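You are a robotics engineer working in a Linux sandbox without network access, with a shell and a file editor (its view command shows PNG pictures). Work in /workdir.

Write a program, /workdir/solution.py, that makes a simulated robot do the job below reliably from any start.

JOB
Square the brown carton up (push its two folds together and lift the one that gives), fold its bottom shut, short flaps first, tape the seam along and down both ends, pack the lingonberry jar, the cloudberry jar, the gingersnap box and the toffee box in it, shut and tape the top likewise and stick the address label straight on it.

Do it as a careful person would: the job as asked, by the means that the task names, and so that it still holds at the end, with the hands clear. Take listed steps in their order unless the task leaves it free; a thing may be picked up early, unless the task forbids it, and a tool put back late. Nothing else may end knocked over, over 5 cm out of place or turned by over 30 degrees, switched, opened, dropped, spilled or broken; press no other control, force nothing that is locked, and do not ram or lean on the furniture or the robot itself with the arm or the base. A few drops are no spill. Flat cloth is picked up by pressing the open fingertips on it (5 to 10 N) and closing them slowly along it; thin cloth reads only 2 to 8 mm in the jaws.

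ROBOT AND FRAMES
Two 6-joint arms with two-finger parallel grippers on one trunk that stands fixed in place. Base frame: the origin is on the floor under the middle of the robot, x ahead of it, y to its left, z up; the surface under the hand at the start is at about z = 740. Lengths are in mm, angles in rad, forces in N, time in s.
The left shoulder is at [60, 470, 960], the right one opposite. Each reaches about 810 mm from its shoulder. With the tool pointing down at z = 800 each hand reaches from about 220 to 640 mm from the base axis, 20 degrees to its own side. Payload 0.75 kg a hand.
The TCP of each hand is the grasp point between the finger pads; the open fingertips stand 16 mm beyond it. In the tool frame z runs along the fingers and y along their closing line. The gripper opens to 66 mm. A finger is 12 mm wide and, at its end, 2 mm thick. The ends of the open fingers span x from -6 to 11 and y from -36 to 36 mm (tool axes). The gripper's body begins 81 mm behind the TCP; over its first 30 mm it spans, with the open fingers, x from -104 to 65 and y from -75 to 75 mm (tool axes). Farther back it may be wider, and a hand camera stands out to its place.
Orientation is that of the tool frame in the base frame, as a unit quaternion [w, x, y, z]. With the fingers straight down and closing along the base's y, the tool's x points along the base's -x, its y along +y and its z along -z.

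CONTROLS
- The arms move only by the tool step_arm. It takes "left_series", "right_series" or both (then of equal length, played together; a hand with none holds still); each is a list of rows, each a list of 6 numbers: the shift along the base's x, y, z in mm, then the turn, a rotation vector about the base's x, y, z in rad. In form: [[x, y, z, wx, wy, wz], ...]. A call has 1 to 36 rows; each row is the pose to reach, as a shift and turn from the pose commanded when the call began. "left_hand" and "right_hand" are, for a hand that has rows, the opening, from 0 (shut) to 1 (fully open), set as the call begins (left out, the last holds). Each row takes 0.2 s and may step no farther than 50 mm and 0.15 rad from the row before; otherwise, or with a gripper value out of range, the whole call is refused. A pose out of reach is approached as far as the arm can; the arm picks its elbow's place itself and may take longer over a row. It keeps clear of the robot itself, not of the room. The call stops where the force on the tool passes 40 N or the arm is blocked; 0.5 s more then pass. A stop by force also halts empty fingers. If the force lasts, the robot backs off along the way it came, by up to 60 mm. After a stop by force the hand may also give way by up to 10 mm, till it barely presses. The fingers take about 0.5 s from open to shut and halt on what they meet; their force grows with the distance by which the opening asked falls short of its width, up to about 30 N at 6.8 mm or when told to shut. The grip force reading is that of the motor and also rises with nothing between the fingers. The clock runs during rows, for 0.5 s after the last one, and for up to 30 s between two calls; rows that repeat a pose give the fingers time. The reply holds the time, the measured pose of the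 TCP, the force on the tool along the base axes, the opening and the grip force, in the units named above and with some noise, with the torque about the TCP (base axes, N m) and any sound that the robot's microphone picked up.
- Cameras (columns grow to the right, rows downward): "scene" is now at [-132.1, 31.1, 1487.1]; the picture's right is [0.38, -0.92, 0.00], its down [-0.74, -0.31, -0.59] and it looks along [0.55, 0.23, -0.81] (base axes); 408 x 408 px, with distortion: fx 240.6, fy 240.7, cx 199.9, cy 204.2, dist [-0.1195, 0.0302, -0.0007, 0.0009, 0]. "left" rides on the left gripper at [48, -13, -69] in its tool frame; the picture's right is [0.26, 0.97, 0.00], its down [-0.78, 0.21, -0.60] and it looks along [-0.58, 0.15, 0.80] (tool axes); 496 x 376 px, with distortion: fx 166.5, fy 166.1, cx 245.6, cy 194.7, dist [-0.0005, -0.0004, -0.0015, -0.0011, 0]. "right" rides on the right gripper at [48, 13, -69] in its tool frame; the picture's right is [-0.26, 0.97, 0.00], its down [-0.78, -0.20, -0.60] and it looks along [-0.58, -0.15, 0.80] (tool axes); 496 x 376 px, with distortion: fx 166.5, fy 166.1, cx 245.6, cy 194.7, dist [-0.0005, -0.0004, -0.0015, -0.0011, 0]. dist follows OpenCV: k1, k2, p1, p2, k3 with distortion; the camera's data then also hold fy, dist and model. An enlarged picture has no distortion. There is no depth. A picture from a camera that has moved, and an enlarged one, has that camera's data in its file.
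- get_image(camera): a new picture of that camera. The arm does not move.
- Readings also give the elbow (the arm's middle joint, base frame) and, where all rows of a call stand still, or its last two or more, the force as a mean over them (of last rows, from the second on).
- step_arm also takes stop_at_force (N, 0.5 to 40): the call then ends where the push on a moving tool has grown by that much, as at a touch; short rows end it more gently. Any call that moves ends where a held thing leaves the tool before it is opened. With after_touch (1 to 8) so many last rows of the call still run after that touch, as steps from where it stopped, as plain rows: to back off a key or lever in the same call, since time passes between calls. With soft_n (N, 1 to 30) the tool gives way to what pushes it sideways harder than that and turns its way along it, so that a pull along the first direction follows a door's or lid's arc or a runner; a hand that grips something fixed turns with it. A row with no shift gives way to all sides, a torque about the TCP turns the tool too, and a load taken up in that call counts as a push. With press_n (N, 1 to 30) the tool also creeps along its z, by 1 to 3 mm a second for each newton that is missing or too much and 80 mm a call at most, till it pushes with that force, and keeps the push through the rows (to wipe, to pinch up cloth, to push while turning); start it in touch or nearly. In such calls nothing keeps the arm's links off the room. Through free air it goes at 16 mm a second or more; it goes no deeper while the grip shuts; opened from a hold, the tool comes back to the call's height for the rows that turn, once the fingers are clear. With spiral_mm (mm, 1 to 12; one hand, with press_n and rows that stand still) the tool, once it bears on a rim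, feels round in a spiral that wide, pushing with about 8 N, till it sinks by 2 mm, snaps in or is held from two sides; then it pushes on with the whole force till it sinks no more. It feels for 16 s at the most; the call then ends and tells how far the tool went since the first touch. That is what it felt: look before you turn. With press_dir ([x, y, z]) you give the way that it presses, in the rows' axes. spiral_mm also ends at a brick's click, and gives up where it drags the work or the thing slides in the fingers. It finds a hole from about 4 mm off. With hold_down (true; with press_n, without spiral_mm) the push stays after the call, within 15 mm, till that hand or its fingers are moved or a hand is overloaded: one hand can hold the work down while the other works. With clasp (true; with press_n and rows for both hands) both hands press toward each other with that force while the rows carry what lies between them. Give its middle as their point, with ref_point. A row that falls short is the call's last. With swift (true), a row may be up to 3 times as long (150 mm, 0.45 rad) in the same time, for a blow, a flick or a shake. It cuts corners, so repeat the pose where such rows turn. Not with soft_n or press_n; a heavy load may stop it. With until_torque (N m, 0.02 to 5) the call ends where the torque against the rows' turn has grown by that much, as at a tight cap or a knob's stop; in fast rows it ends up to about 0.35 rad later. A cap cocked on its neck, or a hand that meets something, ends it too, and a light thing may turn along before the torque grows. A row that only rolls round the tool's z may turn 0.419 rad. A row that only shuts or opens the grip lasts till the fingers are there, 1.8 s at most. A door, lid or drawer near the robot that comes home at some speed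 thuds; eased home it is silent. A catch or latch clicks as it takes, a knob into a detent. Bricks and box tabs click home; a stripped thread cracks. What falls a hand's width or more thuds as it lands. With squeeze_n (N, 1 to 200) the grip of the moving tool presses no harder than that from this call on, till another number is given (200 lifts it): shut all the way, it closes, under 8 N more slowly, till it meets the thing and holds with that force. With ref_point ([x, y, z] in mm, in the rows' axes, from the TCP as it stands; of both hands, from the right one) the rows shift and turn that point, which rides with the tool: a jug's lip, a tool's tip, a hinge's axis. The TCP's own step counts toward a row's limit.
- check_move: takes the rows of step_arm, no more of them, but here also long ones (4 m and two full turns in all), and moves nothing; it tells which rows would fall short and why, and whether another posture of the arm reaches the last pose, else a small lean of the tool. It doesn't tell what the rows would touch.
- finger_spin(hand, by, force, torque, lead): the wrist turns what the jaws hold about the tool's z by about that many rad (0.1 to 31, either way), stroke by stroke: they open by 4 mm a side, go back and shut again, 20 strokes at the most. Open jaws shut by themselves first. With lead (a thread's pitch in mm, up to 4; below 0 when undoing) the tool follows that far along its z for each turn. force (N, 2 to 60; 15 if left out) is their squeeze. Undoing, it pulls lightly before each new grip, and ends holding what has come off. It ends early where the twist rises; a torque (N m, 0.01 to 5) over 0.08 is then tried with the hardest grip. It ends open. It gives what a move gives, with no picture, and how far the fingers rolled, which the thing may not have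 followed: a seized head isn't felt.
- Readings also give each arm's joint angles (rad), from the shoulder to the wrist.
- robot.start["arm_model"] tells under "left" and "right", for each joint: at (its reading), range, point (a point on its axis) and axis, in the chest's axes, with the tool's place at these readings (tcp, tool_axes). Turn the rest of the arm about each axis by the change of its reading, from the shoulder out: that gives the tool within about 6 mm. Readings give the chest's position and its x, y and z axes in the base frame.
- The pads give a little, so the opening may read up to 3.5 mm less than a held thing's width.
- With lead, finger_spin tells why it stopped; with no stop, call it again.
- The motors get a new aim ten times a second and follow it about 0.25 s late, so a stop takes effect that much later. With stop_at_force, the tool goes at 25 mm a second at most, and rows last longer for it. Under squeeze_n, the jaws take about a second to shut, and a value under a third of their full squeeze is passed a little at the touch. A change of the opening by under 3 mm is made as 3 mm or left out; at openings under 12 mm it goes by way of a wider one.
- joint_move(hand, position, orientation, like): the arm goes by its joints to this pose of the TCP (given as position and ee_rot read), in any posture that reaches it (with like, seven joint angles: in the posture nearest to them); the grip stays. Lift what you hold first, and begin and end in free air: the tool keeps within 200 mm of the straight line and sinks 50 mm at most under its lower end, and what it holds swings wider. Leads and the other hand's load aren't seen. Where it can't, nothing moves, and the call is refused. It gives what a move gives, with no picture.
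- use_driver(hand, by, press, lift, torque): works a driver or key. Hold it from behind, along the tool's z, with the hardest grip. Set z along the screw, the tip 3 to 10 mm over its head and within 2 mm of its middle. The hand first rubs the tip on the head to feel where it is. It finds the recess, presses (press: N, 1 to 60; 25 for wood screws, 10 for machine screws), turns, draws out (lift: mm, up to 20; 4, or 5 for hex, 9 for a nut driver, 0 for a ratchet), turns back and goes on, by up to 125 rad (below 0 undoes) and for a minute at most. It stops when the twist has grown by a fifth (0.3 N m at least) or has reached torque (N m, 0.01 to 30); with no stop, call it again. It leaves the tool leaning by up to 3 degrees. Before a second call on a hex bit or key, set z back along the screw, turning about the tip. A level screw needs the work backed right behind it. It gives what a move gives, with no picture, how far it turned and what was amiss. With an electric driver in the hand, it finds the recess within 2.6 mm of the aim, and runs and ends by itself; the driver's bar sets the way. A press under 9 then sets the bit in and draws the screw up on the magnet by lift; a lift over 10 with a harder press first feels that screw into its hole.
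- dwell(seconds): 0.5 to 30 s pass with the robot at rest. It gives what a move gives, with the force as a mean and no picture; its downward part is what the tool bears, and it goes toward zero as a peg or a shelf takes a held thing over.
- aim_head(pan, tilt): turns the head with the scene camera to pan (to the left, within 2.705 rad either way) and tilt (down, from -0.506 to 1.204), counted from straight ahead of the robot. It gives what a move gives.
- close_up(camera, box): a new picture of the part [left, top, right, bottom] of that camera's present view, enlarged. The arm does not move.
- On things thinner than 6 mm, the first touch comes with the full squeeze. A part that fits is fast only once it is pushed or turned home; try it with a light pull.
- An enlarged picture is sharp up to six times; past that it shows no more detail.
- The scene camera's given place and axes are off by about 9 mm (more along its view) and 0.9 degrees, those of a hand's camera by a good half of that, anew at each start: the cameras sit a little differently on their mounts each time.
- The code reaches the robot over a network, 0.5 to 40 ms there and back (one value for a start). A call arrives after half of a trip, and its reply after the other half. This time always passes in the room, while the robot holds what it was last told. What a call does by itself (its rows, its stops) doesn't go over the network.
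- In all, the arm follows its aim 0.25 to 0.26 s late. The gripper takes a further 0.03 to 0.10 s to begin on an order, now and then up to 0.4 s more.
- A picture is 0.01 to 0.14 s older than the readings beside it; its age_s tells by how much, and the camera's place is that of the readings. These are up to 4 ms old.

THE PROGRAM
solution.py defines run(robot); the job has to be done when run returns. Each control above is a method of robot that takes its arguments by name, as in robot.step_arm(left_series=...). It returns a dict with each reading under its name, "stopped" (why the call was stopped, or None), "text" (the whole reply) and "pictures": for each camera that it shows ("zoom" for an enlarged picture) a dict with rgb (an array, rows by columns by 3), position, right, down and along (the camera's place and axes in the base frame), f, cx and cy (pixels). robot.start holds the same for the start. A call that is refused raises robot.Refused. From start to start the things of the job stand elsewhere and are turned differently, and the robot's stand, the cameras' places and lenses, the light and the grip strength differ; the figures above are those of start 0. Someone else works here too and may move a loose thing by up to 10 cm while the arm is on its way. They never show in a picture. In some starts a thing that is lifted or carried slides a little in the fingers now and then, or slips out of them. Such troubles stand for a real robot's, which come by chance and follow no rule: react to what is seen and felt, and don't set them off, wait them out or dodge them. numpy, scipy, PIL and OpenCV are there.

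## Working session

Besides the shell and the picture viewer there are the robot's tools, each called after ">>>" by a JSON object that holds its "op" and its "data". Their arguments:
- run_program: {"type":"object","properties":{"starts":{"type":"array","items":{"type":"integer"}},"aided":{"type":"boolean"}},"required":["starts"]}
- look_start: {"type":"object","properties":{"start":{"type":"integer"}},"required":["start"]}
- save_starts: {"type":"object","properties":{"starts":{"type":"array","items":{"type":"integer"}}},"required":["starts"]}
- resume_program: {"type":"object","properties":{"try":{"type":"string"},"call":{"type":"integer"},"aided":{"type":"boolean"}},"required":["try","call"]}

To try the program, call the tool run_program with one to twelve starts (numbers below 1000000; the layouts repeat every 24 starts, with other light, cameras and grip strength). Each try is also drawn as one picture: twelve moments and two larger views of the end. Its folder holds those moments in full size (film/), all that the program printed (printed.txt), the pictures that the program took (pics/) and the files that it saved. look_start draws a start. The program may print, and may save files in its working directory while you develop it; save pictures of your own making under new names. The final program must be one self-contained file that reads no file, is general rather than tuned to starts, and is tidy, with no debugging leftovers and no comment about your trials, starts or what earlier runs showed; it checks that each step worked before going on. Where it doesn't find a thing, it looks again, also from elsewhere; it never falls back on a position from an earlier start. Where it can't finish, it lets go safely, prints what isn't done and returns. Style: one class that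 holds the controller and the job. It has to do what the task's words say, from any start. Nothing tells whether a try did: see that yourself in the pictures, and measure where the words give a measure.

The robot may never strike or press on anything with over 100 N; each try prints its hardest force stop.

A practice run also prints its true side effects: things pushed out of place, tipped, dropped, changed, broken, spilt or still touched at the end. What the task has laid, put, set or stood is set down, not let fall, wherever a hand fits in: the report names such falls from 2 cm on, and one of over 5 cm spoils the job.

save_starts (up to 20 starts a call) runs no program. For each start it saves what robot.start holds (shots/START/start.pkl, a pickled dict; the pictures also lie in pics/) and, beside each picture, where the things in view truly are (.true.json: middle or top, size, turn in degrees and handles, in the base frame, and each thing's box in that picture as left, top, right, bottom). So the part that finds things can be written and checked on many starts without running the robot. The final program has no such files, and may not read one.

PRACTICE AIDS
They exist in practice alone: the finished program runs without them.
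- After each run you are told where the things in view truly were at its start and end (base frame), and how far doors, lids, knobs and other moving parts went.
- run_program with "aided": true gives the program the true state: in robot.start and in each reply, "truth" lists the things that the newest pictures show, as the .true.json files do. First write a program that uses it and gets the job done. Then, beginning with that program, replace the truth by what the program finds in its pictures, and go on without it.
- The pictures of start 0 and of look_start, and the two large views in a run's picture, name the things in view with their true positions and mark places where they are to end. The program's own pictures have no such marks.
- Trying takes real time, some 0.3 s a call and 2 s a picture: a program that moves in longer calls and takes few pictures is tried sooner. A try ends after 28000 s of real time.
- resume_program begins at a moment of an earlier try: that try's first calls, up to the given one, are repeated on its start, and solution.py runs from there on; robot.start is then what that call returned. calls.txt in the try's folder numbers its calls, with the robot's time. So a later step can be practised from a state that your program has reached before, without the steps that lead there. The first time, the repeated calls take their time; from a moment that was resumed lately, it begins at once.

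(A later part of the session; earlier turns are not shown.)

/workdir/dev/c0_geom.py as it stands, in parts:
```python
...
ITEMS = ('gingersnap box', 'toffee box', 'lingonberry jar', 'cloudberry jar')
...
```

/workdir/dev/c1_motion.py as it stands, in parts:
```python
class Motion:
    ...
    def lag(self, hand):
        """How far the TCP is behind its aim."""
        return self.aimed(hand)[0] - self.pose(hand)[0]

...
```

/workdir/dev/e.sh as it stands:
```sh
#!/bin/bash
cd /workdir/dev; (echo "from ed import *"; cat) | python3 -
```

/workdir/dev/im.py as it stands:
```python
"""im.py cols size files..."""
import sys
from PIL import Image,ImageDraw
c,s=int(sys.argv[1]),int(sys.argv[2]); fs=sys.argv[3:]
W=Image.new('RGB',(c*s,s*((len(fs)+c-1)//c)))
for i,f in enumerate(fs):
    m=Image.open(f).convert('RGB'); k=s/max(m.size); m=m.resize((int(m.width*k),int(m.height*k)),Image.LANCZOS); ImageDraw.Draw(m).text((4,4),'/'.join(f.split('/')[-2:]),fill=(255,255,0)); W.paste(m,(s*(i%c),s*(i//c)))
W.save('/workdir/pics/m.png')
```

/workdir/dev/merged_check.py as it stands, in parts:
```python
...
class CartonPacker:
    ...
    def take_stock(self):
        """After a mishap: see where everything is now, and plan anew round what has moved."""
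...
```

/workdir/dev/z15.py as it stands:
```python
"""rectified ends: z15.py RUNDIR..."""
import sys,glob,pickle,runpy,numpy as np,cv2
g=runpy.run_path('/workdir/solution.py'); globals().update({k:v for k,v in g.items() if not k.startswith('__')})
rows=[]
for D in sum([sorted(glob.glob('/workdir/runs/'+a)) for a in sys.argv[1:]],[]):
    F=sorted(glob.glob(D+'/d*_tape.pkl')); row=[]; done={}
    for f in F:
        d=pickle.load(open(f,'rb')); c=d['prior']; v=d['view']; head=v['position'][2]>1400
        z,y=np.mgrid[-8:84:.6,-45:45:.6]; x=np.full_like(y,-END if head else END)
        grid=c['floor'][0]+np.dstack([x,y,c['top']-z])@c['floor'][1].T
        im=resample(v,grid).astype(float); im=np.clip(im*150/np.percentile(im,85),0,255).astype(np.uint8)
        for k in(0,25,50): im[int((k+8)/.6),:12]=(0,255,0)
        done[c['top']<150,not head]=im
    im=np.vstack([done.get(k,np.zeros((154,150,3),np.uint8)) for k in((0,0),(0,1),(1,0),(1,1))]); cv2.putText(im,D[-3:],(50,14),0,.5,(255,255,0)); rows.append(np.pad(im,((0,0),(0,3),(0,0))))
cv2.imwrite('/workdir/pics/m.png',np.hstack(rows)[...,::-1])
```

```bash
cd /workdir; sed -n 1,70p dev/c5_job.py; sed -n 475,747p dev/c5_job.py; grep -n "378" runs/132_start240/log.txt | head
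```

```text
class Job:
    # ------------------------------------------------------- what steps share

    def pick(self, what, ways, grips, touch=(), without=(), **options):
        """The way with the most room for a step: its key, its paths and the postures in which it begins."""
        room, key, paths, tracks = self.choose(ways, self.obstacles('carton', *without), list(touch), openings=for_both(grips), **options)
        if room < -8:
            raise Failed(f'there is no room to {what}')
        return key, paths, {h: t[0] for h, t in tracks.items()}

    def begin(self, starts, opening):
        """Bring hands to where a step begins; a hand that has no part in it waits aside."""
        self.park(*[h for h in HANDS if h not in starts])
        self.travel(starts, {h: for_both(opening)[h] for h in starts})

    def go_to_carton(self, starts, opening):
        self.begin(starts, opening)
        self.confirm_carton()

    def leave_carton(self, expected, *others, flaps=()):
        self.set_carton(expected)
        self.park(*HANDS)
        self.see_carton(*others, flaps=flaps)

    def work(self, poses, **options):
        """Follow poses that are given in the carton's floor frame."""
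        self.follow(on_floor(self.carton, poses), **options)

    def press(self, poses, stride, **options):
        """The same where the hands may be held up; says whether they may still press harder."""
        went = self.play(self.trace(on_floor(self.carton, poses), stride), **options)
        return went and max(np.linalg.norm(self.reading[h + '_ft_force']) for h in poses[0]) < 33

    def rise(self, hands, by, stride=12):
        self.follow({h: [raised(self.aimed(h), by)] for h in hands}, stride=stride)

    def across(self):
        """From the left fingertips to the right ones."""
        return np.subtract(*[position + axes @ TOE for position, axes in map(self.pose, HANDS[::-1])])

    def reach_across(self):
        return np.linalg.norm(self.across())

    def come_down(self, hand, name, pose):
        """Lower the open hand round a thing, looking on the way whether it is still there; gives the pose reached."""
        shift = self.confirm(name, hand)
        self.follow({hand: [raised((pose[0] + shift, pose[1]), 36)]})
        self.settle(hand, within=2.5)
        pose = pose[0] + self.confirm(name, hand, shift), pose[1]
        self.follow({hand: [raised(pose, 33), pose]}, stride=8)
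        if self.lag(hand)[2] < -12:
            raise Failed(f'the hand has come down on the {name}')
        return pose

    def touch_down(self, poses):
        """Lower the hands to about these poses, till they bear on something; gives how far each then is above its pose."""
        def pressing(hand):
            return vec(-self.lag(hand)[2] / 3.5, self.reading[hand + '_ft_force'][2] / 9)

        self.work([lifted(poses, 22)])
        self.work([lifted(poses, 7)], stride=4, rest=1)
        free, loose = {h: pressing(h) for h in poses}, list(poses)
        for height in np.arange(5, -18, -2):
            self.work([{h: raised(poses[h], height) for h in loose}], rest=1)
            loose = [h for h in loose if (pressing(h) - free[h]).max() < 1]
            if not loose:
                return {h: self.pose(h)[0][2] - TABLE - poses[h][0][2] for h in poses}
        raise Failed('a hand finds nothing to bear on')

    # ------------------------------------------------------------------ packing

    def take_item(self, hand, name, dips):
        """Lift an item; gives the dip at which the hand holds it."""
        room, dip, paths, tracks = self.item_room(hand, name, self.things[name], dips, rolls=ROLLS[:3] if hand == 'left' else (0,))
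        if room < -8:
            raise Failed(f'there is no room to take the {name}')
        rolled = abs(paths[hand][1][1][2, 1])
        self.begin({hand: tracks[hand][0]}, min(66, SIZES[name][1] + GAPE + 25 * rolled))
        self.lift_item(hand, name, paths[hand][1], self.item_in_hand(name, dip))
        return dip

    def lift_item(self, hand, name, pose, bulk):
        on = self.come_down(hand, name, pose)
        above = raised(on, 75)
        self.grip({hand: 0}, 6, squeeze_n=200 if 'jar' in name else 9)
        if not self.has_item(hand, name):
            raise Failed(f'the hand has not got the {name}')
        self.opening[hand] = SIZES[name][1]
        del self.world[name]
        self.load[hand], self.held[hand] = (name, self.things[name], [above, on]), bulk
        self.follow({hand: [above]}, stride=10)

    def has_item(self, hand, name):
        """A jar is held by its lid, and a box may be held aslant or lie on its side."""
        least, most = (-12, 4) if 'jar' in name else (-14, 13)
        return least < self.width(hand) - SIZES[name][1] < most

    def set_item(self, hand, name, frame, path, packing=False):
        self.travel({hand: inverse(hand, *path[0], 1)[0]}, pace=0.8)
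        if packing:
            self.confirm_carton()
        if not self.has_item(hand, name):
            raise Failed(f'the {name} has slipped out')
        self.follow({hand: path[1:-1] + [raised(path[-1], 12)]}, stride=12)
        if packing and self.lag(hand)[2] < -16 and self.tries['pack', name] < 7:
            self.follow({hand: path[-2::-1]}, stride=10)
            raise Failed(f'the {name} does not go down into the carton')
        self.settle(hand)
        self.follow({hand: path[-1:]}, stride=4)
        self.grip({hand: min(66, max(SIZES[name][1], self.width(hand)) + 10)}, 4, squeeze_n=200)
        self.held[hand], self.load[hand] = [], None
        self.follow({hand: path[-2::-1]}, stride=10)
        self.set_thing(name, (frame[0], rz(yaw_of(frame))))
        self.note_set(hand, name)

    def left_dips(self, name):
        """The most room that the left hand has to take an item, and the dips that leave it enough."""
        rooms = {dip: self.item_room('left', name, self.things[name], [dip], rolls=ROLLS[:3])[0] for dip in DIPS}
        return max(rooms.values()), [dip for dip, room in rooms.items() if room >= min(3, max(rooms.values()) - 1)]

    def shift_item(self, name, place, dips):
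        if place is None:
            raise Failed(f'there is no room to set the {name} down')
        _, dip, paths, _ = self.item_room('left', name, place, dips)
        self.take_item('left', name, [dip])
        self.set_item('left', name, place, paths['left'])
        self.park('left')

    def draw_out(self, name, place):
        """Slide a box to a place nearby, between the open fingers."""
        _, _, paths, tracks = self.item_room('left', name, self.things[name], DIPS, rolls=ROLLS)
        self.begin({'left': tracks['left'][0]}, 66)
        position, axes = self.come_down('left', name, paths['left'][1])
        shift = place[0] - self.things[name][0]
        self.follow({'left': [(position + shift + beyond * unit(shift), axes) for beyond in (6, 0)]}, stride=5)
        self.rise(['left'], 75, 10)
        self.set_thing(name, place)
        self.park('left')

    def right_jar(self, name):
        """Take a jar that has fallen over by its belly, and set it down upright."""
        choice = self.righting_way(name)[1]
        if choice is None:
            raise Failed(f'there is no room to stand the {name} up')
        hand, dip, roll, place = choice
        (_, first), (_, last) = self.belly_ways(hand, [within(self.things[name], (np.zeros(3), ry(90))), place], dip, roll)
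        self.begin({hand: inverse(hand, *first[hand][0], 1)[0]}, 66)
        self.lift_item(hand, name, first[hand][1], item_boxes(name, relative(last[hand][1], place)))
        self.set_item(hand, name, place, last[hand])
        self.fallen.discard(name)
        self.park(hand)

    def set_aside(self, name):
        self.see(name)
        if name in self.fallen:
            return self.right_jar(name)
        dips = self.left_dips(name)[1]
        self.shift_item(name, self.spare_place(name, dips)[1], dips)

    def unpacked(self):
        """The items that are still to go in: the boxes first, and from right to left."""
        return sorted(set(ITEMS) - set(self.packed), key=lambda name: ('jar' in name, self.things[name][0][1]))

    def pack(self):
        """Put the next item in, or pass it on to where the right hand can take it, or free it from what hems it in."""
        name, *rest = self.unpacked()
        self.see(name)
        if name in self.fallen:
            return self.right_jar(name)
        ways, frame = self.ways_in(name), self.things[name]
        right = self.item_room('right', name, frame, ways)[0]
        if right < 3:
            left, dips = self.left_dips(name)
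            near = sorted((other for other in rest if np.linalg.norm(self.things[other][0] - frame[0]) < 110), key=lambda other: 'box' in other)
            if 'box' in name and max(left, right) < 1:
                room, place = self.drawn_place(name)
                if min(room, self.item_room('left', name, frame, DIPS, rolls=ROLLS)[0]) > max(left + 2, right + 2, 1 if near else -8):
                    return self.draw_out(name, place)
            room, place = self.passing_place(name, dips, ways)
            if near and max(right, min(left, room)) < (1 if 'jar' in near[0] else -3):
                return self.set_aside(near[0])
            if min(left, room) > right + 2 and self.tries['pack', name] < 6:
                return self.shift_item(name, place, dips)
        self.set_item('right', name, *ways[self.take_item('right', name, ways)], packing=True)
        view = self.look_by('right')
        self.park('right')
        if self.is_packed(name, view):
            self.packed.append(name)
        self.see_carton()
        if len(self.packed) == len(ITEMS):
            self.world = {k: v for k, v in self.world.items() if k not in ITEMS}

    # ---------------------------------------------------------------- labelling

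    def label(self):
        self.see('label')
        ways = dict(self.peel_ways(self.things['label']))
        rooms = {key: self.room_for(self.laying_way(key), 0, -50) for key in ways}
        key, paths, starts = self.pick('take the label', [way for way in ways.items() if rooms[way[0]] >= min(-3, max(rooms.values()))], 20,
                                       self.world['label'] + self.world['carton'], ('label',))
        path = paths['left']
        self.begin(starts, 20)
        self.confirm('label')
        self.follow({'left': path[1:2]})
        self.settle('left')
        self.follow({'left': path[2:3]}, stride=6)
        self.grip({'left': 0}, 5)
        self.follow({'left': path[3:]}, stride=6)
        self.travel(self.pick('lay the label on', self.laying_way(key), 0)[2], pace=0.6)
        if not self.feeder_is_bare():
            raise Failed('the label has stayed on the feeder')
        slip = self.see_label_slip(key)
        try:
            self.confirm_carton()
        except Failed:
            self.see_carton()
        self.lay_label(self.laying_way(key, *slip)[0][1]['left'])
        self.labelled = self.find_label()

    def lay_label(self, path):
        """The right hand holds the label while the left one lets go, and then pats and wipes it on."""
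        def on(x, z=0.0):
            return {'right': raised(self.on_label(x, skew, dip), z)}

        skew, dip = self.pick('wipe the label', self.wipe_ways(), 44, carton_boxes(self.carton))[0]
        self.follow({'left': path[1:2]})
        self.settle('left')
        for part in (path[2:4], path[4:6], path[6:9]):
            self.follow({'left': part}, stride=5)
        self.travel({'right': self.posture('right', within(self.carton['floor'], on(30, 40)['right']))}, {'right': 44})
        self.work([on(30, 2), on(30, -7)], stride=6)
        self.grip({'left': 13})
        self.follow({'left': path[9:]}, stride=5)
        self.work([on(30, 12)])
        self.park('left')
        for x in range(48, -49, -16):
            self.work([on(x, 10), on(x, -2)], stride=6)
            self.bear({'right': -10 * UP})
            self.push.clear()
            self.work([on(x, 10)], stride=6)
        self.work([on(-48, 22), on(50, 22)], grips={'right': 6})
        self.work([on(50, -4), on(-52, -4), on(-52, 30)], stride=6)
        self.leave_carton(self.carton)

    # ------------------------------------------------------------------ the job

    def init_job(self):
        self.carton, self.aimed_at, self.places, self.load = None, [], {}, dict.fromkeys(HANDS)
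        self.taped, self.packed, self.fallen, self.labelled = set(), [], set(), False
        self.steer = self.tilt = 0.0
        self.tries = collections.Counter()

    def astray(self, place, step):
        """Whether the carton is too far from a place; the more often it was taken there, the less exact it has to be."""
        off, tries = relative(self.carton['floor'], place['floor']), self.tries[step, self.carton['top']]
        return tries < 4 and (np.linalg.norm(off[0]) > 14 + 7 * tries or abs(yaw_of(off)) > 5 + 2 * tries)

    def gun_step(self, usual):
        """What the gun needs if it isn't in its place: the usual step where the hand can take it as it lies, or else to be fetched."""
        gun = self.things['gun']
        off = relative(self.places.get('gun', gun), gun)
        if np.linalg.norm(off[0]) < 38 and abs(yaw_of(off)) < 22 and not is_flipped(gun):
            return None
        stranded = is_flipped(gun) or self.room_for(self.gun_ways(gun), 45, -6, ('gun',), self.world['carton'], bends={'right': 1}) < -6
        step = self.fetch_gun if stranded else usual
        return step if step and self.tries[step.__name__, self.carton['top']] < 4 else None

    def next_step(self):
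        """What the carton, as it was last seen, needs next."""
        top, lean, flaps = (self.carton[k] for k in ('top', 'lean', 'upper'))
        if top is None:
            if lean < FLAT and not self.tries['move_gun_aside', top] and gaps(span([self.carton['frame']], self.carton), self.world['gun'])[0] < 9:
                return self.move_gun_aside
            if lean < FLAT and self.astray(self.squaring()[0], 'drag'):
                return self.drag
            return self.square_up if lean < 74 else self.stand_up
        if top in self.taped:
            return self.gun_step(self.tidy_gun) or (self.roll_over if top == BOTTOM_UP else self.label)
        if not self.packed and np.abs(flaps).max() < 25 and self.astray(self.workplace(), 'stand_up'):
            return self.stand_up
        if top == UPRIGHT and len(self.packed) < len(ITEMS):
            return self.splay if max(flaps[::2]) > -35 and not self.packed else self.pack
        if min(flaps[::2]) > (34 if self.tries['fold_long_flaps', top] < 2 else 25):
            return self.gun_step(None) or self.tape
        level = 83 if top == BOTTOM_UP and self.tries['fold_short_flaps', top] < 3 else 62      # a steeper one jams the long flap
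        return self.fold_short_flaps if min(flaps[1::2]) < level else self.fold_long_flaps

    def let_everything_go(self):
        """After a mishap: put down what the hands carry, take them off the carton and bring them aside."""
        self.push.clear()
        if self.grasp is not None and self.width('right') < HANDLE - 8:
            self.set_grasp(None)
        for hand in HANDS:
            if self.load[hand] and not self.has_item(hand, self.load[hand][0]):
                self.held[hand], self.load[hand] = [], None
            if not self.held[hand]:
                self.grip({hand: np.clip(self.width(hand) + 16, 30, 66)}, squeeze_n=200)
        for hand in HANDS:
            with contextlib.suppress(Failed):
                self.rise([hand], 30)
                self.rise([hand], 50)
        self.park(*[h for h in HANDS if not self.held[h]])
        if self.grasp is not None:
            self.put_gun_back()
        for hand in HANDS:
            if self.load[hand]:
                self.set_item(hand, *self.load[hand])
        self.park(*HANDS)

    def do_job(self):
        mishaps = 0
        while not self.labelled:
            try:
                step, self.aimed_at = self.next_step(), []
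                key = step.__name__, self.unpacked()[0] if step == self.pack else self.carton['top']
                self.tries[key] += 1
                if self.tries[key] > (8 if step == self.pack else 6):
                    break
                step()
            except (Failed, self.robot.Refused) as mishap:
                print(f'Mishap: {mishap}.')
                mishaps += 1
                self.let_everything_go()
                if mishaps > 10:
                    break
                self.take_stock()

    def undone(self):
        steps = {'square the carton up': self.taped or (self.carton and self.carton['lean'] > 74), 'shut and tape the bottom': BOTTOM_UP in self.taped,
                 **{f'pack the {name}': name in self.packed for name in ITEMS},
                 'shut and tape the top': UPRIGHT in self.taped, 'stick the label on': self.labelled}
        return [step for step, done in steps.items() if not done]

    def run(self):
        try:
            self.get_ready()
            self.do_job()
        except (Failed, self.robot.Refused) as mishap:
            print(f'Giving up: {mishap}.')
            with contextlib.suppress(Failed, self.robot.Refused):
                self.let_everything_go()
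        print('Not done: ' + ', '.join(self.undone()) + '.' if self.undone() else 'The carton is packed, taped and labelled.')
68:== 378 pack 706s cpu 59
```

```bash
cd /workdir; sed -n 62,140p runs/132_start240/log.txt | cut -c1-200; grep -n "def " dev/c4_shape.py dev/c8_look.py dev/c6_see.py dev/c7_fit.py| cut -c1-150
```

```text
360    set toffee left [-183.   28.   17.] -37 tilt 0
== 361 pack 679s cpu 58
362    see15 toffee 0.83 [275.  19.] [ 2. -1.  0.] 1 tilt 0
364    confirm toffee 0.64 [276.  19.] [ 3. -1.  0.] 1 tilt 0
366    confirm toffee 0.57 [276.  20.] [ 2. -0.  0.] 1 tilt 0
377    set toffee left [-192.   30.   17.] -38 tilt 0
== 378 pack 706s cpu 59
379    see15 toffee 0.83 [270.  28.] [ 1. -0.  0.] 1 tilt 0
381    confirm toffee 0.63 [271.  27.] [ 2. -2.  0.] 1 tilt 0
383    confirm toffee 0.23 [279.  34.] [-41.  -6.   0.] 0 tilt 0
Mishap: the toffee box has been moved.
392 724s carton 450 0.50 [ 362. -142.] -53 lean 92 [-66.   2. -57.  -0.] | err [1. 2.] 0 tilt 90 lean 92 [-65.  -0. -60.   0.]
393    see15 gun 0.70 [ 340. -349.] [ 0. -1.  0.] 0 tilt 0
394    see15 label 0.85 [424. 284.] [1. 1. 0.] 0 tilt 0
395    see15 toffee 0.12 [280.  22.] [-84. -27.   0.] -2 tilt 0
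397    see150 toffee 0.84 [365.  49.] [ 1. -0.  0.] 1 tilt 0
398    see15 ginger 0.70 [227. 447.] [-0. -1.  0.] 1 tilt 0
399    see15 cloudb 0.92 [293. 174.] [ 2. -0.  0.]  tilt 0
400    see15 lingon 0.94 [314. 438.] [ 1. -0.  0.]  tilt 0
== 400 pack 724s cpu 63
401    see15 toffee 0.85 [365.  49.] [ 1. -0.  0.] 1 tilt 0
403    confirm toffee 0.67 [366.  49.] [2. 0. 0.] 1 tilt 0
407    confirm toffee 0.71 [366.  50.] [2. 0. 0.] 0 tilt 0
STOP 410 stopped in row 6 (right hand): the held thing left the tool; the commanded pose is now the
Mishap: the toffee box has slipped out.
423 766s carton 450 0.50 [ 361. -146.] -52 lean 92 [-66.   2. -57.   0.] | err [2. 2.] -0 tilt 90 lean 92 [-65.  -0. -59.   1.]
424    see15 gun 0.70 [ 340. -349.] [ 0. -1.  0.] 0 tilt 0
425    see15 label 0.86 [424. 284.] [1. 1. 0.] 0 tilt 0
426    see15 toffee 0.85 [370.  52.] [ 1. -0.  0.] 0 tilt 0
427    see15 ginger 0.70 [227. 447.] [-1. -1.  0.] 1 tilt 0
428    see15 cloudb 0.93 [293. 174.] [ 1. -0.  0.]  tilt 0
429    see15 lingon 0.94 [314. 438.] [ 1. -0.  0.]  tilt 0
== 429 pack 766s cpu 65
430    see15 toffee 0.84 [370.  52.] [ 1. -0.  0.] 0 tilt 0
Mishap: there is no room to take the toffee box.
439 777s carton 450 0.51 [ 361. -146.] -52 lean 92 [-66.   2. -57.  -0.] | err [2. 2.] -0 tilt 90 lean 92 [-65.  -0. -59.   1.]
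440    see15 gun 0.70 [ 340. -349.] [ 0. -1.  0.] 0 tilt 0
441    see15 label 0.85 [424. 284.] [1. 1. 0.] 0 tilt 0
442    see15 toffee 0.84 [370.  52.] [ 1. -0.  0.] 0 tilt 0
443    see15 ginger 0.71 [227. 447.] [-1. -1.  0.] 1 tilt 0
444    see15 cloudb 0.94 [293. 174.] [ 1. -1.  0.]  tilt 0
445    see15 lingon 0.94 [314. 438.] [ 1. -0.  0.]  tilt 0
== 445 pack 777s cpu 67
446    see15 toffee 0.84 [370.  52.] [ 1. -0.  0.] 0 tilt 0
448    confirm toffee 0.67 [370.  52.] [ 1. -0.  0.] 0 tilt 0
451    confirm toffee 0.68 [371.  53.] [2. 0. 0.] 0 tilt 0
Mishap: the hand has come down on the toffee box.
461 800s carton 450 0.50 [ 361. -145.] -52 lean 92 [-66.   1. -57.   0.] | err [3. 2.] 1 tilt 90 lean 92 [-65.  -0. -60.   1.]
462    see15 gun 0.70 [ 340. -349.] [ 0. -1.  0.] 0 tilt 0
463    see15 label 0.85 [424. 284.] [1. 1. 0.] 0 tilt 0
464    see15 toffee 0.84 [370.  52.] [ 1. -0.  0.] 0 tilt 0
465    see15 ginger 0.71 [227. 447.] [-1. -1.  0.] 1 tilt 0
466    see15 cloudb 0.94 [293. 174.] [ 1. -1.  0.]  tilt 0
467    see15 lingon 0.95 [314. 438.] [ 1. -0.  0.]  tilt 0
== 467 pack 800s cpu 70
Not done: pack the gingersnap box, pack the toffee box, pack the lingonberry jar, pack the cloudberry jar, shut and tape the top, stick the label on.
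END
dev/c4_shape.py:30:def lying_carton(x, y, yaw, lean=90.0, shut=False):
dev/c4_shape.py:37:def is_flipped(frame):
dev/c4_shape.py:41:def swivel_of(grasp):
dev/c4_shape.py:46:def yaw_of(frame):
dev/c4_shape.py:50:def squared(flat, shove, slide=35.0):
dev/c4_shape.py:55:def item_boxes(name, frame):
dev/c4_shape.py:62:def standing_carton(x, y, yaw, top, upper=(0, 0, 0, 0), lean=90.0):
dev/c4_shape.py:68:def carton_panels(carton):
dev/c4_shape.py:84:def carton_boxes(carton, *without):
dev/c4_shape.py:89:def on_floor(carton, poses):
dev/c4_shape.py:94:def lifted(poses, by):
dev/c4_shape.py:98:def facing(hand, dip, skew=0.0, roll=0.0):
dev/c4_shape.py:103:def carried(carton, goal, lift):
dev/c4_shape.py:110:def outline(top, way):
dev/c4_shape.py:119:def leading(axes, normal, spots):
dev/c4_shape.py:124:def span(frames, carton):
dev/c4_shape.py:135:    def at_fold(hand, lean, squeeze, shove, across, dip, skew):
dev/c4_shape.py:153:    def on_flat(hand, x, dip, skew):
dev/c4_shape.py:157:    def at_short_flap(hand, top, angle, skew):
dev/c4_shape.py:167:    def at_long_flap(hand, top, angle, radius, side, skew, dip, inside=False):
dev/c4_shape.py:180:    def astride(hand, top, angle, radius, side, skew, dip):
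dev/c4_shape.py:189:    def on_top(top, height, x, y, skew, dip):
dev/c4_shape.py:194:    def at_seam(grasp, top, way, lean, off=0.0, y=0.0, tilt=0.0):
dev/c4_shape.py:201:    def cutting(self, grasp, top):
dev/c4_shape.py:206:    def at_end_wall(hand, frame, gap, roll, tilt):
dev/c4_shape.py:219:    def ways_of_each(carton, keys, poses):
dev/c4_shape.py:221:        def ways(hand):
dev/c4_shape.py:227:    def drag_ways(self, carton, goal):
dev/c4_shape.py:235:    def square_ways(self, carton, shove):
dev/c4_shape.py:236:        def ways(across):
dev/c4_shape.py:243:    def short_flap_ways(self, carton):
dev/c4_shape.py:247:    def long_flap_path(self, carton, hand, side, skew, dip, x=0.0):
dev/c4_shape.py:255:    def astride_path(self, carton, hand, side, skew, dip):
dev/c4_shape.py:261:    def long_flap_ways(self, carton, hand, side):
dev/c4_shape.py:265:    def second_flap_rooms(self, carton, without=()):
dev/c4_shape.py:269:    def first_flap_ways(self, carton, without=()):
dev/c4_shape.py:284:    def splay_ways(self, carton):
dev/c4_shape.py:290:    def first_end_ways(self, carton, grasp):
dev/c4_shape.py:297:    def last_end_way(self, carton, grasp, avoid, beat=-np.inf):
dev/c4_shape.py:318:    def pinch_ways(self, carton, goal):
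dev/c4_shape.py:332:    def turn_ways(self, carton, goal):
dev/c4_shape.py:334:        def poses(hand, dip, first, last):
dev/c4_shape.py:342:    def clasp_ways(self, carton, goal):
dev/c4_shape.py:349:        def ways(hand):
dev/c4_shape.py:356:    def gun_ways(gun, grasp=GUN_GRASP):
dev/c4_shape.py:366:    def gun_places(self, gun, shifts, room):
dev/c4_shape.py:371:    def gun_ways_back(self, gun):
dev/c4_shape.py:378:    def hanging_ways(self, gun):
dev/c4_shape.py:381:        def arc(frame, stretch, low, dips, roll=0):
dev/c4_shape.py:397:    def gun_sliding_ways(gun, place):
dev/c4_shape.py:405:    def item_grasp(name, dip):
dev/c4_shape.py:409:    def item_ways(self, hand, name, frame, dips, rolls):
dev/c4_shape.py:420:    def belly_ways(hand, frames, dip, roll):
dev/c4_shape.py:426:    def packing_ways(self, name, dip):
dev/c4_shape.py:441:    def label_grasp(skew, dip, roll):
dev/c4_shape.py:445:    def peel_ways(self, label):
dev/c4_shape.py:453:    def laying_way(self, key, shift=0.0, twist=0.0):
dev/c4_shape.py:464:    def on_label(x, skew, dip):
dev/c4_shape.py:467:    def wipe_ways(self):
dev/c4_shape.py:473:    def foot_room(self, carton, frames, without=()):
dev/c4_shape.py:477:    def carrying_room(self, carton, goal):
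dev/c4_shape.py:483:    def best_of(candidates, tests, enough, least=-12.0):
dev/c4_shape.py:498:    def room_for(self, ways, opening, beat, without=(), touch=(), **options):
dev/c4_shape.py:502:    def rolling_room(self, carton, goal, beat):
dev/c4_shape.py:505:    def standing_place(self, lying, top, beat=-12.0):
dev/c4_shape.py:513:    def turning_place(self, lying, top, beat=-12.0):
dev/c4_shape.py:515:        def turned(goal, shift):
dev/c4_shape.py:526:    def sliding_room(self, flat, goal):
dev/c4_shape.py:532:    def squaring_place(self, flat):
dev/c4_shape.py:551:    def lying_place(self, carton, beat=-12.0):
dev/c4_shape.py:560:    def working_place(self, top):
dev/c4_shape.py:583:    def hanging_room(self, gun, beat):
dev/c4_shape.py:586:    def sliding_place(self, gun):
dev/c4_shape.py:588:        def gap(place, part):
dev/c4_shape.py:597:    def item_in_hand(self, name, dip):
dev/c4_shape.py:600:    def ways_in(self, name):
dev/c4_shape.py:609:    def item_room(self, hand, name, frame, dips, beat=-np.inf, rolls=(0,)):
dev/c4_shape.py:613:    def free_places(self, name, spots, apart, yaws=(-90, -65, -115, -40)):
dev/c4_shape.py:623:    def passing_place(self, name, left, right):
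dev/c4_shape.py:629:    def righting_way(self, name):
dev/c4_shape.py:631:        def room(choice, frame, beat):
dev/c4_shape.py:647:    def drawn_place(self, name):
dev/c4_shape.py:654:    def spare_place(self, name, dips):
dev/c8_look.py:2:def sample(view, image, points):
dev/c8_look.py:7:def leaning(carton):
dev/c8_look.py:12:def open_flaps(carton, flaps):
dev/c8_look.py:26:    def look(self, point, width):
dev/c8_look.py:29:    def look_by(self, hand):
dev/c8_look.py:32:    def views_from_above(self, point):
dev/c8_look.py:44:    def set_carton(self, carton):
dev/c8_look.py:48:    def set_grasp(self, grasp):
dev/c8_look.py:52:    def see_carton(self, *others, flaps=()):
dev/c8_look.py:74:    def carton_fit(self, view, carton, reach, swing):
dev/c8_look.py:82:    def confirm_carton(self):
dev/c8_look.py:90:    def has_opened(self):
dev/c8_look.py:96:    def seek(self, view, name, frame, reach):
dev/c8_look.py:107:    def resting(self, view, name, frame):
dev/c8_look.py:112:    def see(self, name):
dev/c8_look.py:114:        def views():
dev/c8_look.py:141:    def confirm(self, name, hand=None, shift=0.0):
dev/c8_look.py:158:    def see_grasp(self, from_head=False):
dev/c8_look.py:174:    def shows_tape(self, view, strip):
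dev/c8_look.py:176:        def hue(y):
dev/c8_look.py:183:    def is_taped(self):
dev/c8_look.py:200:    def is_packed(self, name, view):
dev/c8_look.py:209:    def feeder_is_bare(self):
dev/c8_look.py:216:    def see_label_slip(self, key):
dev/c8_look.py:218:        def edges(values):
dev/c8_look.py:233:    def find_label(self):
dev/c8_look.py:240:    def take_stock(self):
dev/c6_see.py:16:def polyline(*corners, step=12.0):
dev/c6_see.py:25:def rectangle(x0, y0, x1, y1, z, step=12.0):
dev/c6_see.py:29:def circle(x, y, z, radius, count=20):
dev/c6_see.py:33:def box_edges(box, step):
dev/c6_see.py:40:def moved(frame, edges):
dev/c6_see.py:44:def hidden(eye, points, boxes):
dev/c6_see.py:55:def marks_of(name):
dev/c6_see.py:82:def marks_of_flipped_gun():
dev/c6_see.py:90:def marks_of_fallen_jar(eye):
dev/c6_see.py:92:    def shown(z, radius, least):
dev/c6_see.py:108:    def prepared(self, view, camera='scene'):
dev/c6_see.py:125:    def layer(view, name, blur):
dev/c6_see.py:137:    def likeness(self, view, marks, origins, axes, coarse=0.0):
dev/c6_see.py:144:        def read(name, points, blur):
dev/c6_see.py:159:    def align(self, sights, frame, reach, swing):
dev/c6_see.py:177:    def map_grid(self):
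dev/c6_see.py:182:    def mosaic(views, grid):
dev/c6_see.py:190:    def chart(self, views):
dev/c6_see.py:197:    def wood_colour(self, pictures):
dev/c6_see.py:205:    def zoom(self, point, width):
dev/c6_see.py:212:    def table_pictures(self):
dev/c6_see.py:215:    def locate(self, view, name):
dev/c6_see.py:226:    def find_table_edge(self, view):
dev/c6_see.py:232:    def set_thing(self, name, frame):
dev/c6_see.py:239:    def survey(self, pictures):
dev/c7_fit.py:2:def changed(carton, floor=None, **parts):
dev/c7_fit.py:10:def carton_edges(carton, like=None, only=None):
dev/c7_fit.py:29:def hanging_label(slope, sag):
dev/c7_fit.py:36:def sheets(carton):
dev/c7_fit.py:42:    def screens(self, *without):
dev/c7_fit.py:48:    def polish(self, sights, edges_at, spread, stiffness=0.5):
dev/c7_fit.py:66:    def flap_angle(self, view, carton, k, screens):
dev/c7_fit.py:69:        def fit(angle):
dev/c7_fit.py:82:    def fit_carton(self, view, carton, reach, swing, flaps, screens):
dev/c7_fit.py:84:        def shown(edges):
dev/c7_fit.py:87:        def varied(values):
```

```bash
cd /workdir; ls runs/132_start240/pics | tail -60 | tr '\n' ' '; sed -n '400,412p;445,456p' runs/132_start240/calls.txt | cut -c1-200; sed -n 400,440p dev/c4_shape.py; sed -n 595,658p dev/c4_shape.py
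```

```text
452_right.json 452_right.png 459_zoom.json 459_zoom.png 460_zoom.json 460_zoom.png 469_zoom.json 469_zoom.png 470_zoom.json 470_zoom.png 471_zoom.json 471_zoom.png 472_zoom.json 472_zoom.png 473_zoom.json 473_zoom.png 474_zoom.json 474_zoom.png 475_zoom.json 475_zoom.png 476_zoom.json 476_zoom.png 477_zoom.json 477_zoom.png 485_zoom.json 485_zoom.png 486_zoom.json 486_zoom.png 487_zoom.json 487_zoom.png 488_zoom.json 488_zoom.png 489_zoom.json 489_zoom.png 490_zoom.json 490_zoom.png 491_zoom.json 491_zoom.png 492_zoom.json 492_zoom.png 494_right.json 494_right.png 497_right.json 497_right.png 499_zoom.json 499_zoom.png 508_zoom.json 508_zoom.png 509_zoom.json 509_zoom.png 510_zoom.json 510_zoom.png 511_zoom.json 511_zoom.png 512_zoom.json 512_zoom.png 513_zoom.json 513_zoom.png 514_zoom.json 514_zoom.png 400 733.4 s step_arm
401 734.7 s step_arm
402 736.0 s step_arm
403 736.0 s get_image
404 737.8 s step_arm
405 740.3 s step_arm
406 742.5 s step_arm
407 744.0 s step_arm
408 750.3 s step_arm
409 750.3 s close_up
410 750.4 s close_up
411 751.5 s step_arm
412 752.9 s step_arm
445 783.8 s step_arm
446 785.1 s step_arm
447 785.1 s get_image
448 786.9 s step_arm
449 786.9 s close_up
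450 788.0 s step_arm
451 789.8 s step_arm
452 790.9 s step_arm
453 792.4 s step_arm
454 793.5 s step_arm
455 795.0 s step_arm
456 799.5 s step_arm
        for hand, dip, skew in itertools.product(HANDS[::-1], (62, 48), (0, 30, -30)):
            pose = reaching(hub, tool(bearing(hub - shoulder_of(hand)) + skew, dip), HEEL)
            yield None, {hand: [raised(pose, 70)] + [within(between(gun, place, part), relative(gun, pose)) for part in (0, 0.5, 1)]}

    @staticmethod
    def item_grasp(name, dip):
        """The tool's pose in an item's frame."""
        return vec(0, 0, SIZES[name][2] / 2 - (12 if 'jar' in name else 7)), tool(0, dip)

    def item_ways(self, hand, name, frame, dips, rolls):
        """Down onto an item, or onto its place, from above. A box may be taken with the hand rolled to one side."""
        toward = bearing(frame[0] - shoulder_of(hand))
        yaws = toward + np.arange(0, 360, 30) if 'jar' in name else yaw_of(frame) + vec(0, 180)
        for roll, dip in itertools.product((0,) if 'jar' in name else rolls, dips):
            for yaw in sorted(yaws, key=lambda a: abs(wrap(a - toward))):
                position, axes = within((frame[0], rz(yaw)), self.item_grasp(name, dip))
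                pose = reaching(position + 11 * axes[:, 2] + abs(roll) / 12 * UP, rz(yaw) @ rx(roll) @ rz(-yaw) @ axes, 11 * UP)
                yield dip, {hand: [raised(pose, 75), pose]}

    @staticmethod
    def belly_ways(hand, frames, dip, roll):
        """Down onto a jar, or onto its place, with the jaws round its belly; the dip counts for a jar that stands."""
        for frame in frames:
            pose = within(frame, (vec(0, 0, -2), tool(0, dip, roll)))
            yield frame, {hand: [raised(pose, 80), raised(pose, 3)]}

    def packing_ways(self, name, dip):
        """The jars go in the middle, and the boxes at the ends, where the hand has to lean inward with them."""
        half, end = SIZES[name] / 2, 1 - 2 * (len(self.packed) % 2)
        for heading in (90, -90):
            if 'jar' in name:
                frames = [(vec(0, y * end, 5 + half[2]), rz(heading)) for y in (32, 30)]
            else:
                frames = [within((vec(x * end, y * np.sign(heading), 8), ry(-lean * end)), (vec(end * half[1], 0, half[2]), rz(heading)))
                          for x, lean in ((42, 22), (39, 22), (41, 26), (38, 18)) for y in (60 - half[0], 50 - half[0])]
            for frame in frames:
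                frame = within(self.carton['floor'], frame)
                pose = within(frame, self.item_grasp(name, dip))
                yield frame, {'right': [raised(pose, 185), raised(pose, 60), pose]}

    @staticmethod
            lambda p, b: self.room_for(self.gun_sliding_ways(gun, p), 40, b, ('gun',), self.world['carton'])], 11)[1]

    def item_in_hand(self, name, dip):
        return placed(relative(self.item_grasp(name, dip), (np.zeros(3), np.eye(3))), [block(-SIZES[name] / 2, SIZES[name] / 2)])

    def ways_in(self, name):
        """For each dip of the right hand that leaves it about the most room in the carton: the item's place and the path."""
        sides = [b for (_, part), b in carton_panels(self.carton).items() if part != 'lower']
        found = {dip: self.choose(self.packing_ways(name, dip), self.obstacles('carton', name) + sides, [], 6, bends={'right': 1},
                                  openings={'right': SIZES[name][1] + 8}, held={'right': [] if 'jar' in name else self.item_in_hand(name, dip)})
                 for dip in (78, 85, 70, 62)}
        least = min(4, max(f[0] for f in found.values()) - 1)
        return {dip: (f[1], f[2]['right']) for dip, f in found.items() if f[0] >= least}

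    def item_room(self, hand, name, frame, dips, beat=-np.inf, rolls=(0,)):
        return self.choose(self.item_ways(hand, name, frame, dips, rolls), self.obstacles(name), [], 6, beat,
                           openings={hand: SIZES[name][1] + GAPE}, bends={hand: 1})

    def free_places(self, name, spots, apart, yaws=(-90, -65, -115, -40)):
        """The item's frames at those spots where it stands firmly, on the table or on the board, and apart from other things."""
        half, others = SIZES[name] / 2, self.obstacles(name, 'board')
        for (x, y), yaw in itertools.product(spots, (0,) if 'jar' in name else yaws):
            points = vec(x, y, TABLE + 4) + skin([block(-half * (1, 1, 0), half * (1, 1, 0))], 30) @ rz(yaw).T
            beside = gaps(points[:, None], self.world['board']).min() > 10
            if beside or gaps((points[:, None] + vec(x, y, TABLE + 4)) / 2, self.world['board']).max() < -3.9:
                if gaps((points + 15 * UP)[None], others, 100.0)[0] > apart:
                    yield vec(x, y, TABLE + 8 * (not beside) + half[2]), rz(yaw)

    def passing_place(self, name, left, right):
        """Where the left hand can set an item down for the right hand to take it, each at one of its dips."""
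        spots = sorted(itertools.product(range(240, 481, 15), range(-210, 151, 15)), key=lambda p: math.hypot(p[0] - 300, p[1]))
        return self.best_of(self.free_places(name, spots, 18), [lambda f, b: self.item_room('right', name, f, right, b)[0],
                                                                lambda f, b: self.item_room('left', name, f, left, b)[0]], 6)

    def righting_way(self, name):
        """How a fallen jar can be taken and stood up: the room, and the hand with its dip and roll and the jar's new frame."""
        def room(choice, frame, beat):
            hand, dip, roll, _ = choice
            return self.choose(self.belly_ways(hand, [frame], dip, roll), self.obstacles(name), [], 6, beat, openings={hand: 66}, bends={hand: 1})[0]

        position, axes = self.things[name]
        lying, best = (position, axes @ ry(90)), (-8.0, None)
        spots = sorted(itertools.product(range(260, 501, 40), range(-300, 501, 40)), key=lambda p: math.dist(p, (350, position[1])))
        places = list(itertools.islice(self.free_places(name, spots, 35), 8))
        for hand, (dip, roll) in itertools.product(HANDS, ((35, 0), (45, 0), (55, 0), (50, 180), (27, 0), (60, 180), (20, 0))):
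            first = room((hand, dip, roll, None), lying, best[0])
            if best[0] < 6 and first > best[0] + 1.5:
                choices = ((hand, dip, roll, (p, rz(bearing(p - shoulder_of(hand)) + yaw))) for p, _ in places for yaw in (0, 45, -45, 180))
                found = self.best_of(choices, [lambda c, b: min(first, room(c, c[3], b))], min(6, first), best[0])
                best = found if found[1] else best
        return best

    def drawn_place(self, name):
        """Where a box can be slid to sideways, so that the left hand needn't be rolled to take it."""
        position, axes = frame = self.things[name]
        spots = [(position + side * shift * axes[:, 1])[:2] for shift in (20, 32, 44, 56) for side in (1, -1)]
        places = (p for p in self.free_places(name, spots, 14, [yaw_of(frame)]) if abs(p[0][2] - position[2]) < 3)
        return self.best_of(places, [lambda f, b: self.item_room('left', name, f, DIPS, b)[0]], 6)

    def spare_place(self, name, dips):
        """Where the left hand can set an item down out of everything's way."""
        start = self.things[name][0]
        spots = sorted(itertools.product(range(270, 511, 20), range(120, 601, 20)), key=lambda p: math.dist(p, start[:2]))
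        return self.best_of(self.free_places(name, spots, 75), [lambda f, b: self.item_room('left', name, f, dips, b)[0]], 6)
```

```bash
cd /workdir/dev; P=../runs/132_start240/pics; ls $P | grep right.png | tail -6; python3 im.py 2 600 $P/447_right.png $P/452_right.png $P/494_right.png $P/497_right.png 2>&1 | tail -1; ls $P | sed -n '/^44[0-9]/p' | tr '\n' ' '
```

```text
426_right.png
428_right.png
448_right.png
452_right.png
494_right.png
497_right.png
FileNotFoundError: [Errno 2] No such file or directory: '../runs/132_start240/pics/447_right.png'
440_zoom.json 440_zoom.png 441_zoom.json 441_zoom.png 442_zoom.json 442_zoom.png 443_zoom.json 443_zoom.png 444_zoom.json 444_zoom.png 445_zoom.json 445_zoom.png 446_zoom.json 446_zoom.png 448_right.json 448_right.png 
```

```bash
cd /workdir/dev; P=../runs/132_start240/pics; python3 im.py 2 600 $P/448_right.png $P/452_right.png $P/494_right.png $P/497_right.png 2>&1 | tail -1; cat z16.py | head -30
```

```text
"""gun transit: z16.py RUNGLOB : per call with the gun in hand after the last snap"""
import pickle,sys,glob
from c0_geom import *
np.set_printoptions(precision=2,suppress=True,linewidth=170)
T=pickle.load(open(glob.glob('/workdir/runs/'+sys.argv[1])[-1]+'/trace.pkl','rb'))
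for t in T:
    if int(sys.argv[2])<=t['n']<=int(sys.argv[3]):
        r=t['right']; p,R=forward('right',r['q']); print(t['n'],t['name'],'%.1f'%t['t'],p.round(),'z',R[:,2],'x',R[:,0],np.degrees(r['q']).round(),'w',r['w'],r['F'].round(),t['heard'][7:30],t['stop'] and 'STOP')
```

View /workdir/pics/m.png

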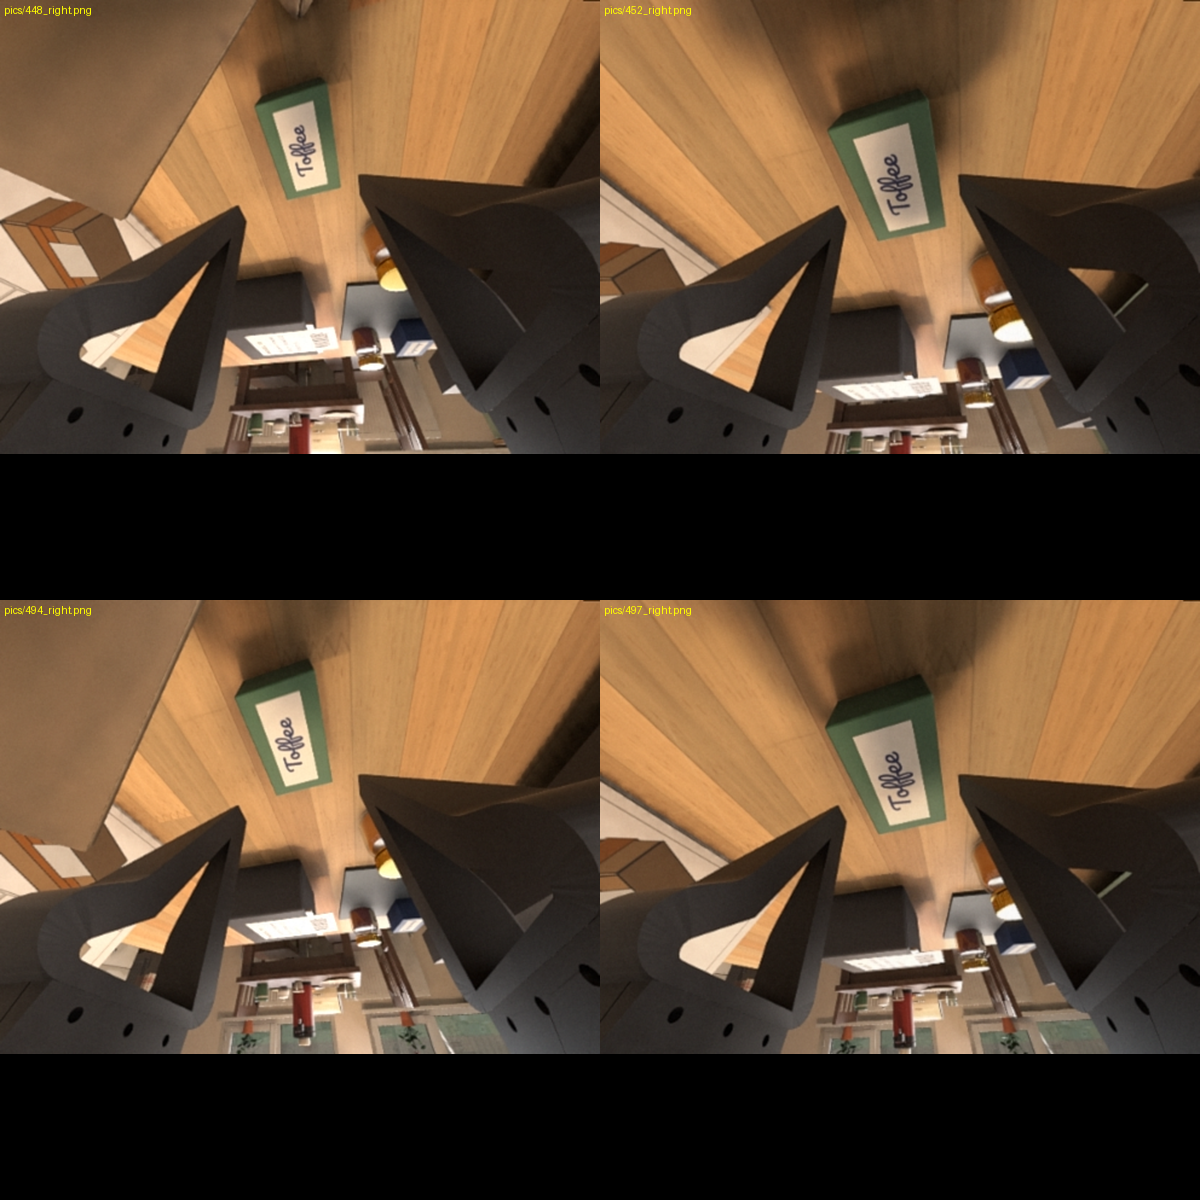

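```bash
cd /workdir/dev; ./e.sh <<'EOF'
sub('c5_job.py', """        if packing and self.lag(hand)[2] < -16 and self.tries['pack', name] < 7:
""", """        if packing and self.lag(hand)[2] < -16 and self.tries['jam', name] < 3:
            self.tries['jam', name] += 1
""")
sub('c5_job.py', """                self.take_stock()

    def undone""", """                self.take_stock()
                for name in ITEMS:      # the items may lie otherwise now, and may need passing on afresh
                    del self.tries['pack', name]

    def undone""")
EOF
grep -n "tries\['pack'" *.py | grep -v "^e\|^z\|merged" ; grep -n "def do_job" -A25 dev.py | head -60; python3 z15.py '132_start*'
```

```text
c5_job.py:588:            if min(left, room) > right + 2 and self.tries['pack', name] < 6:
c5_job.py:734:                    del self.tries['pack', name]
```

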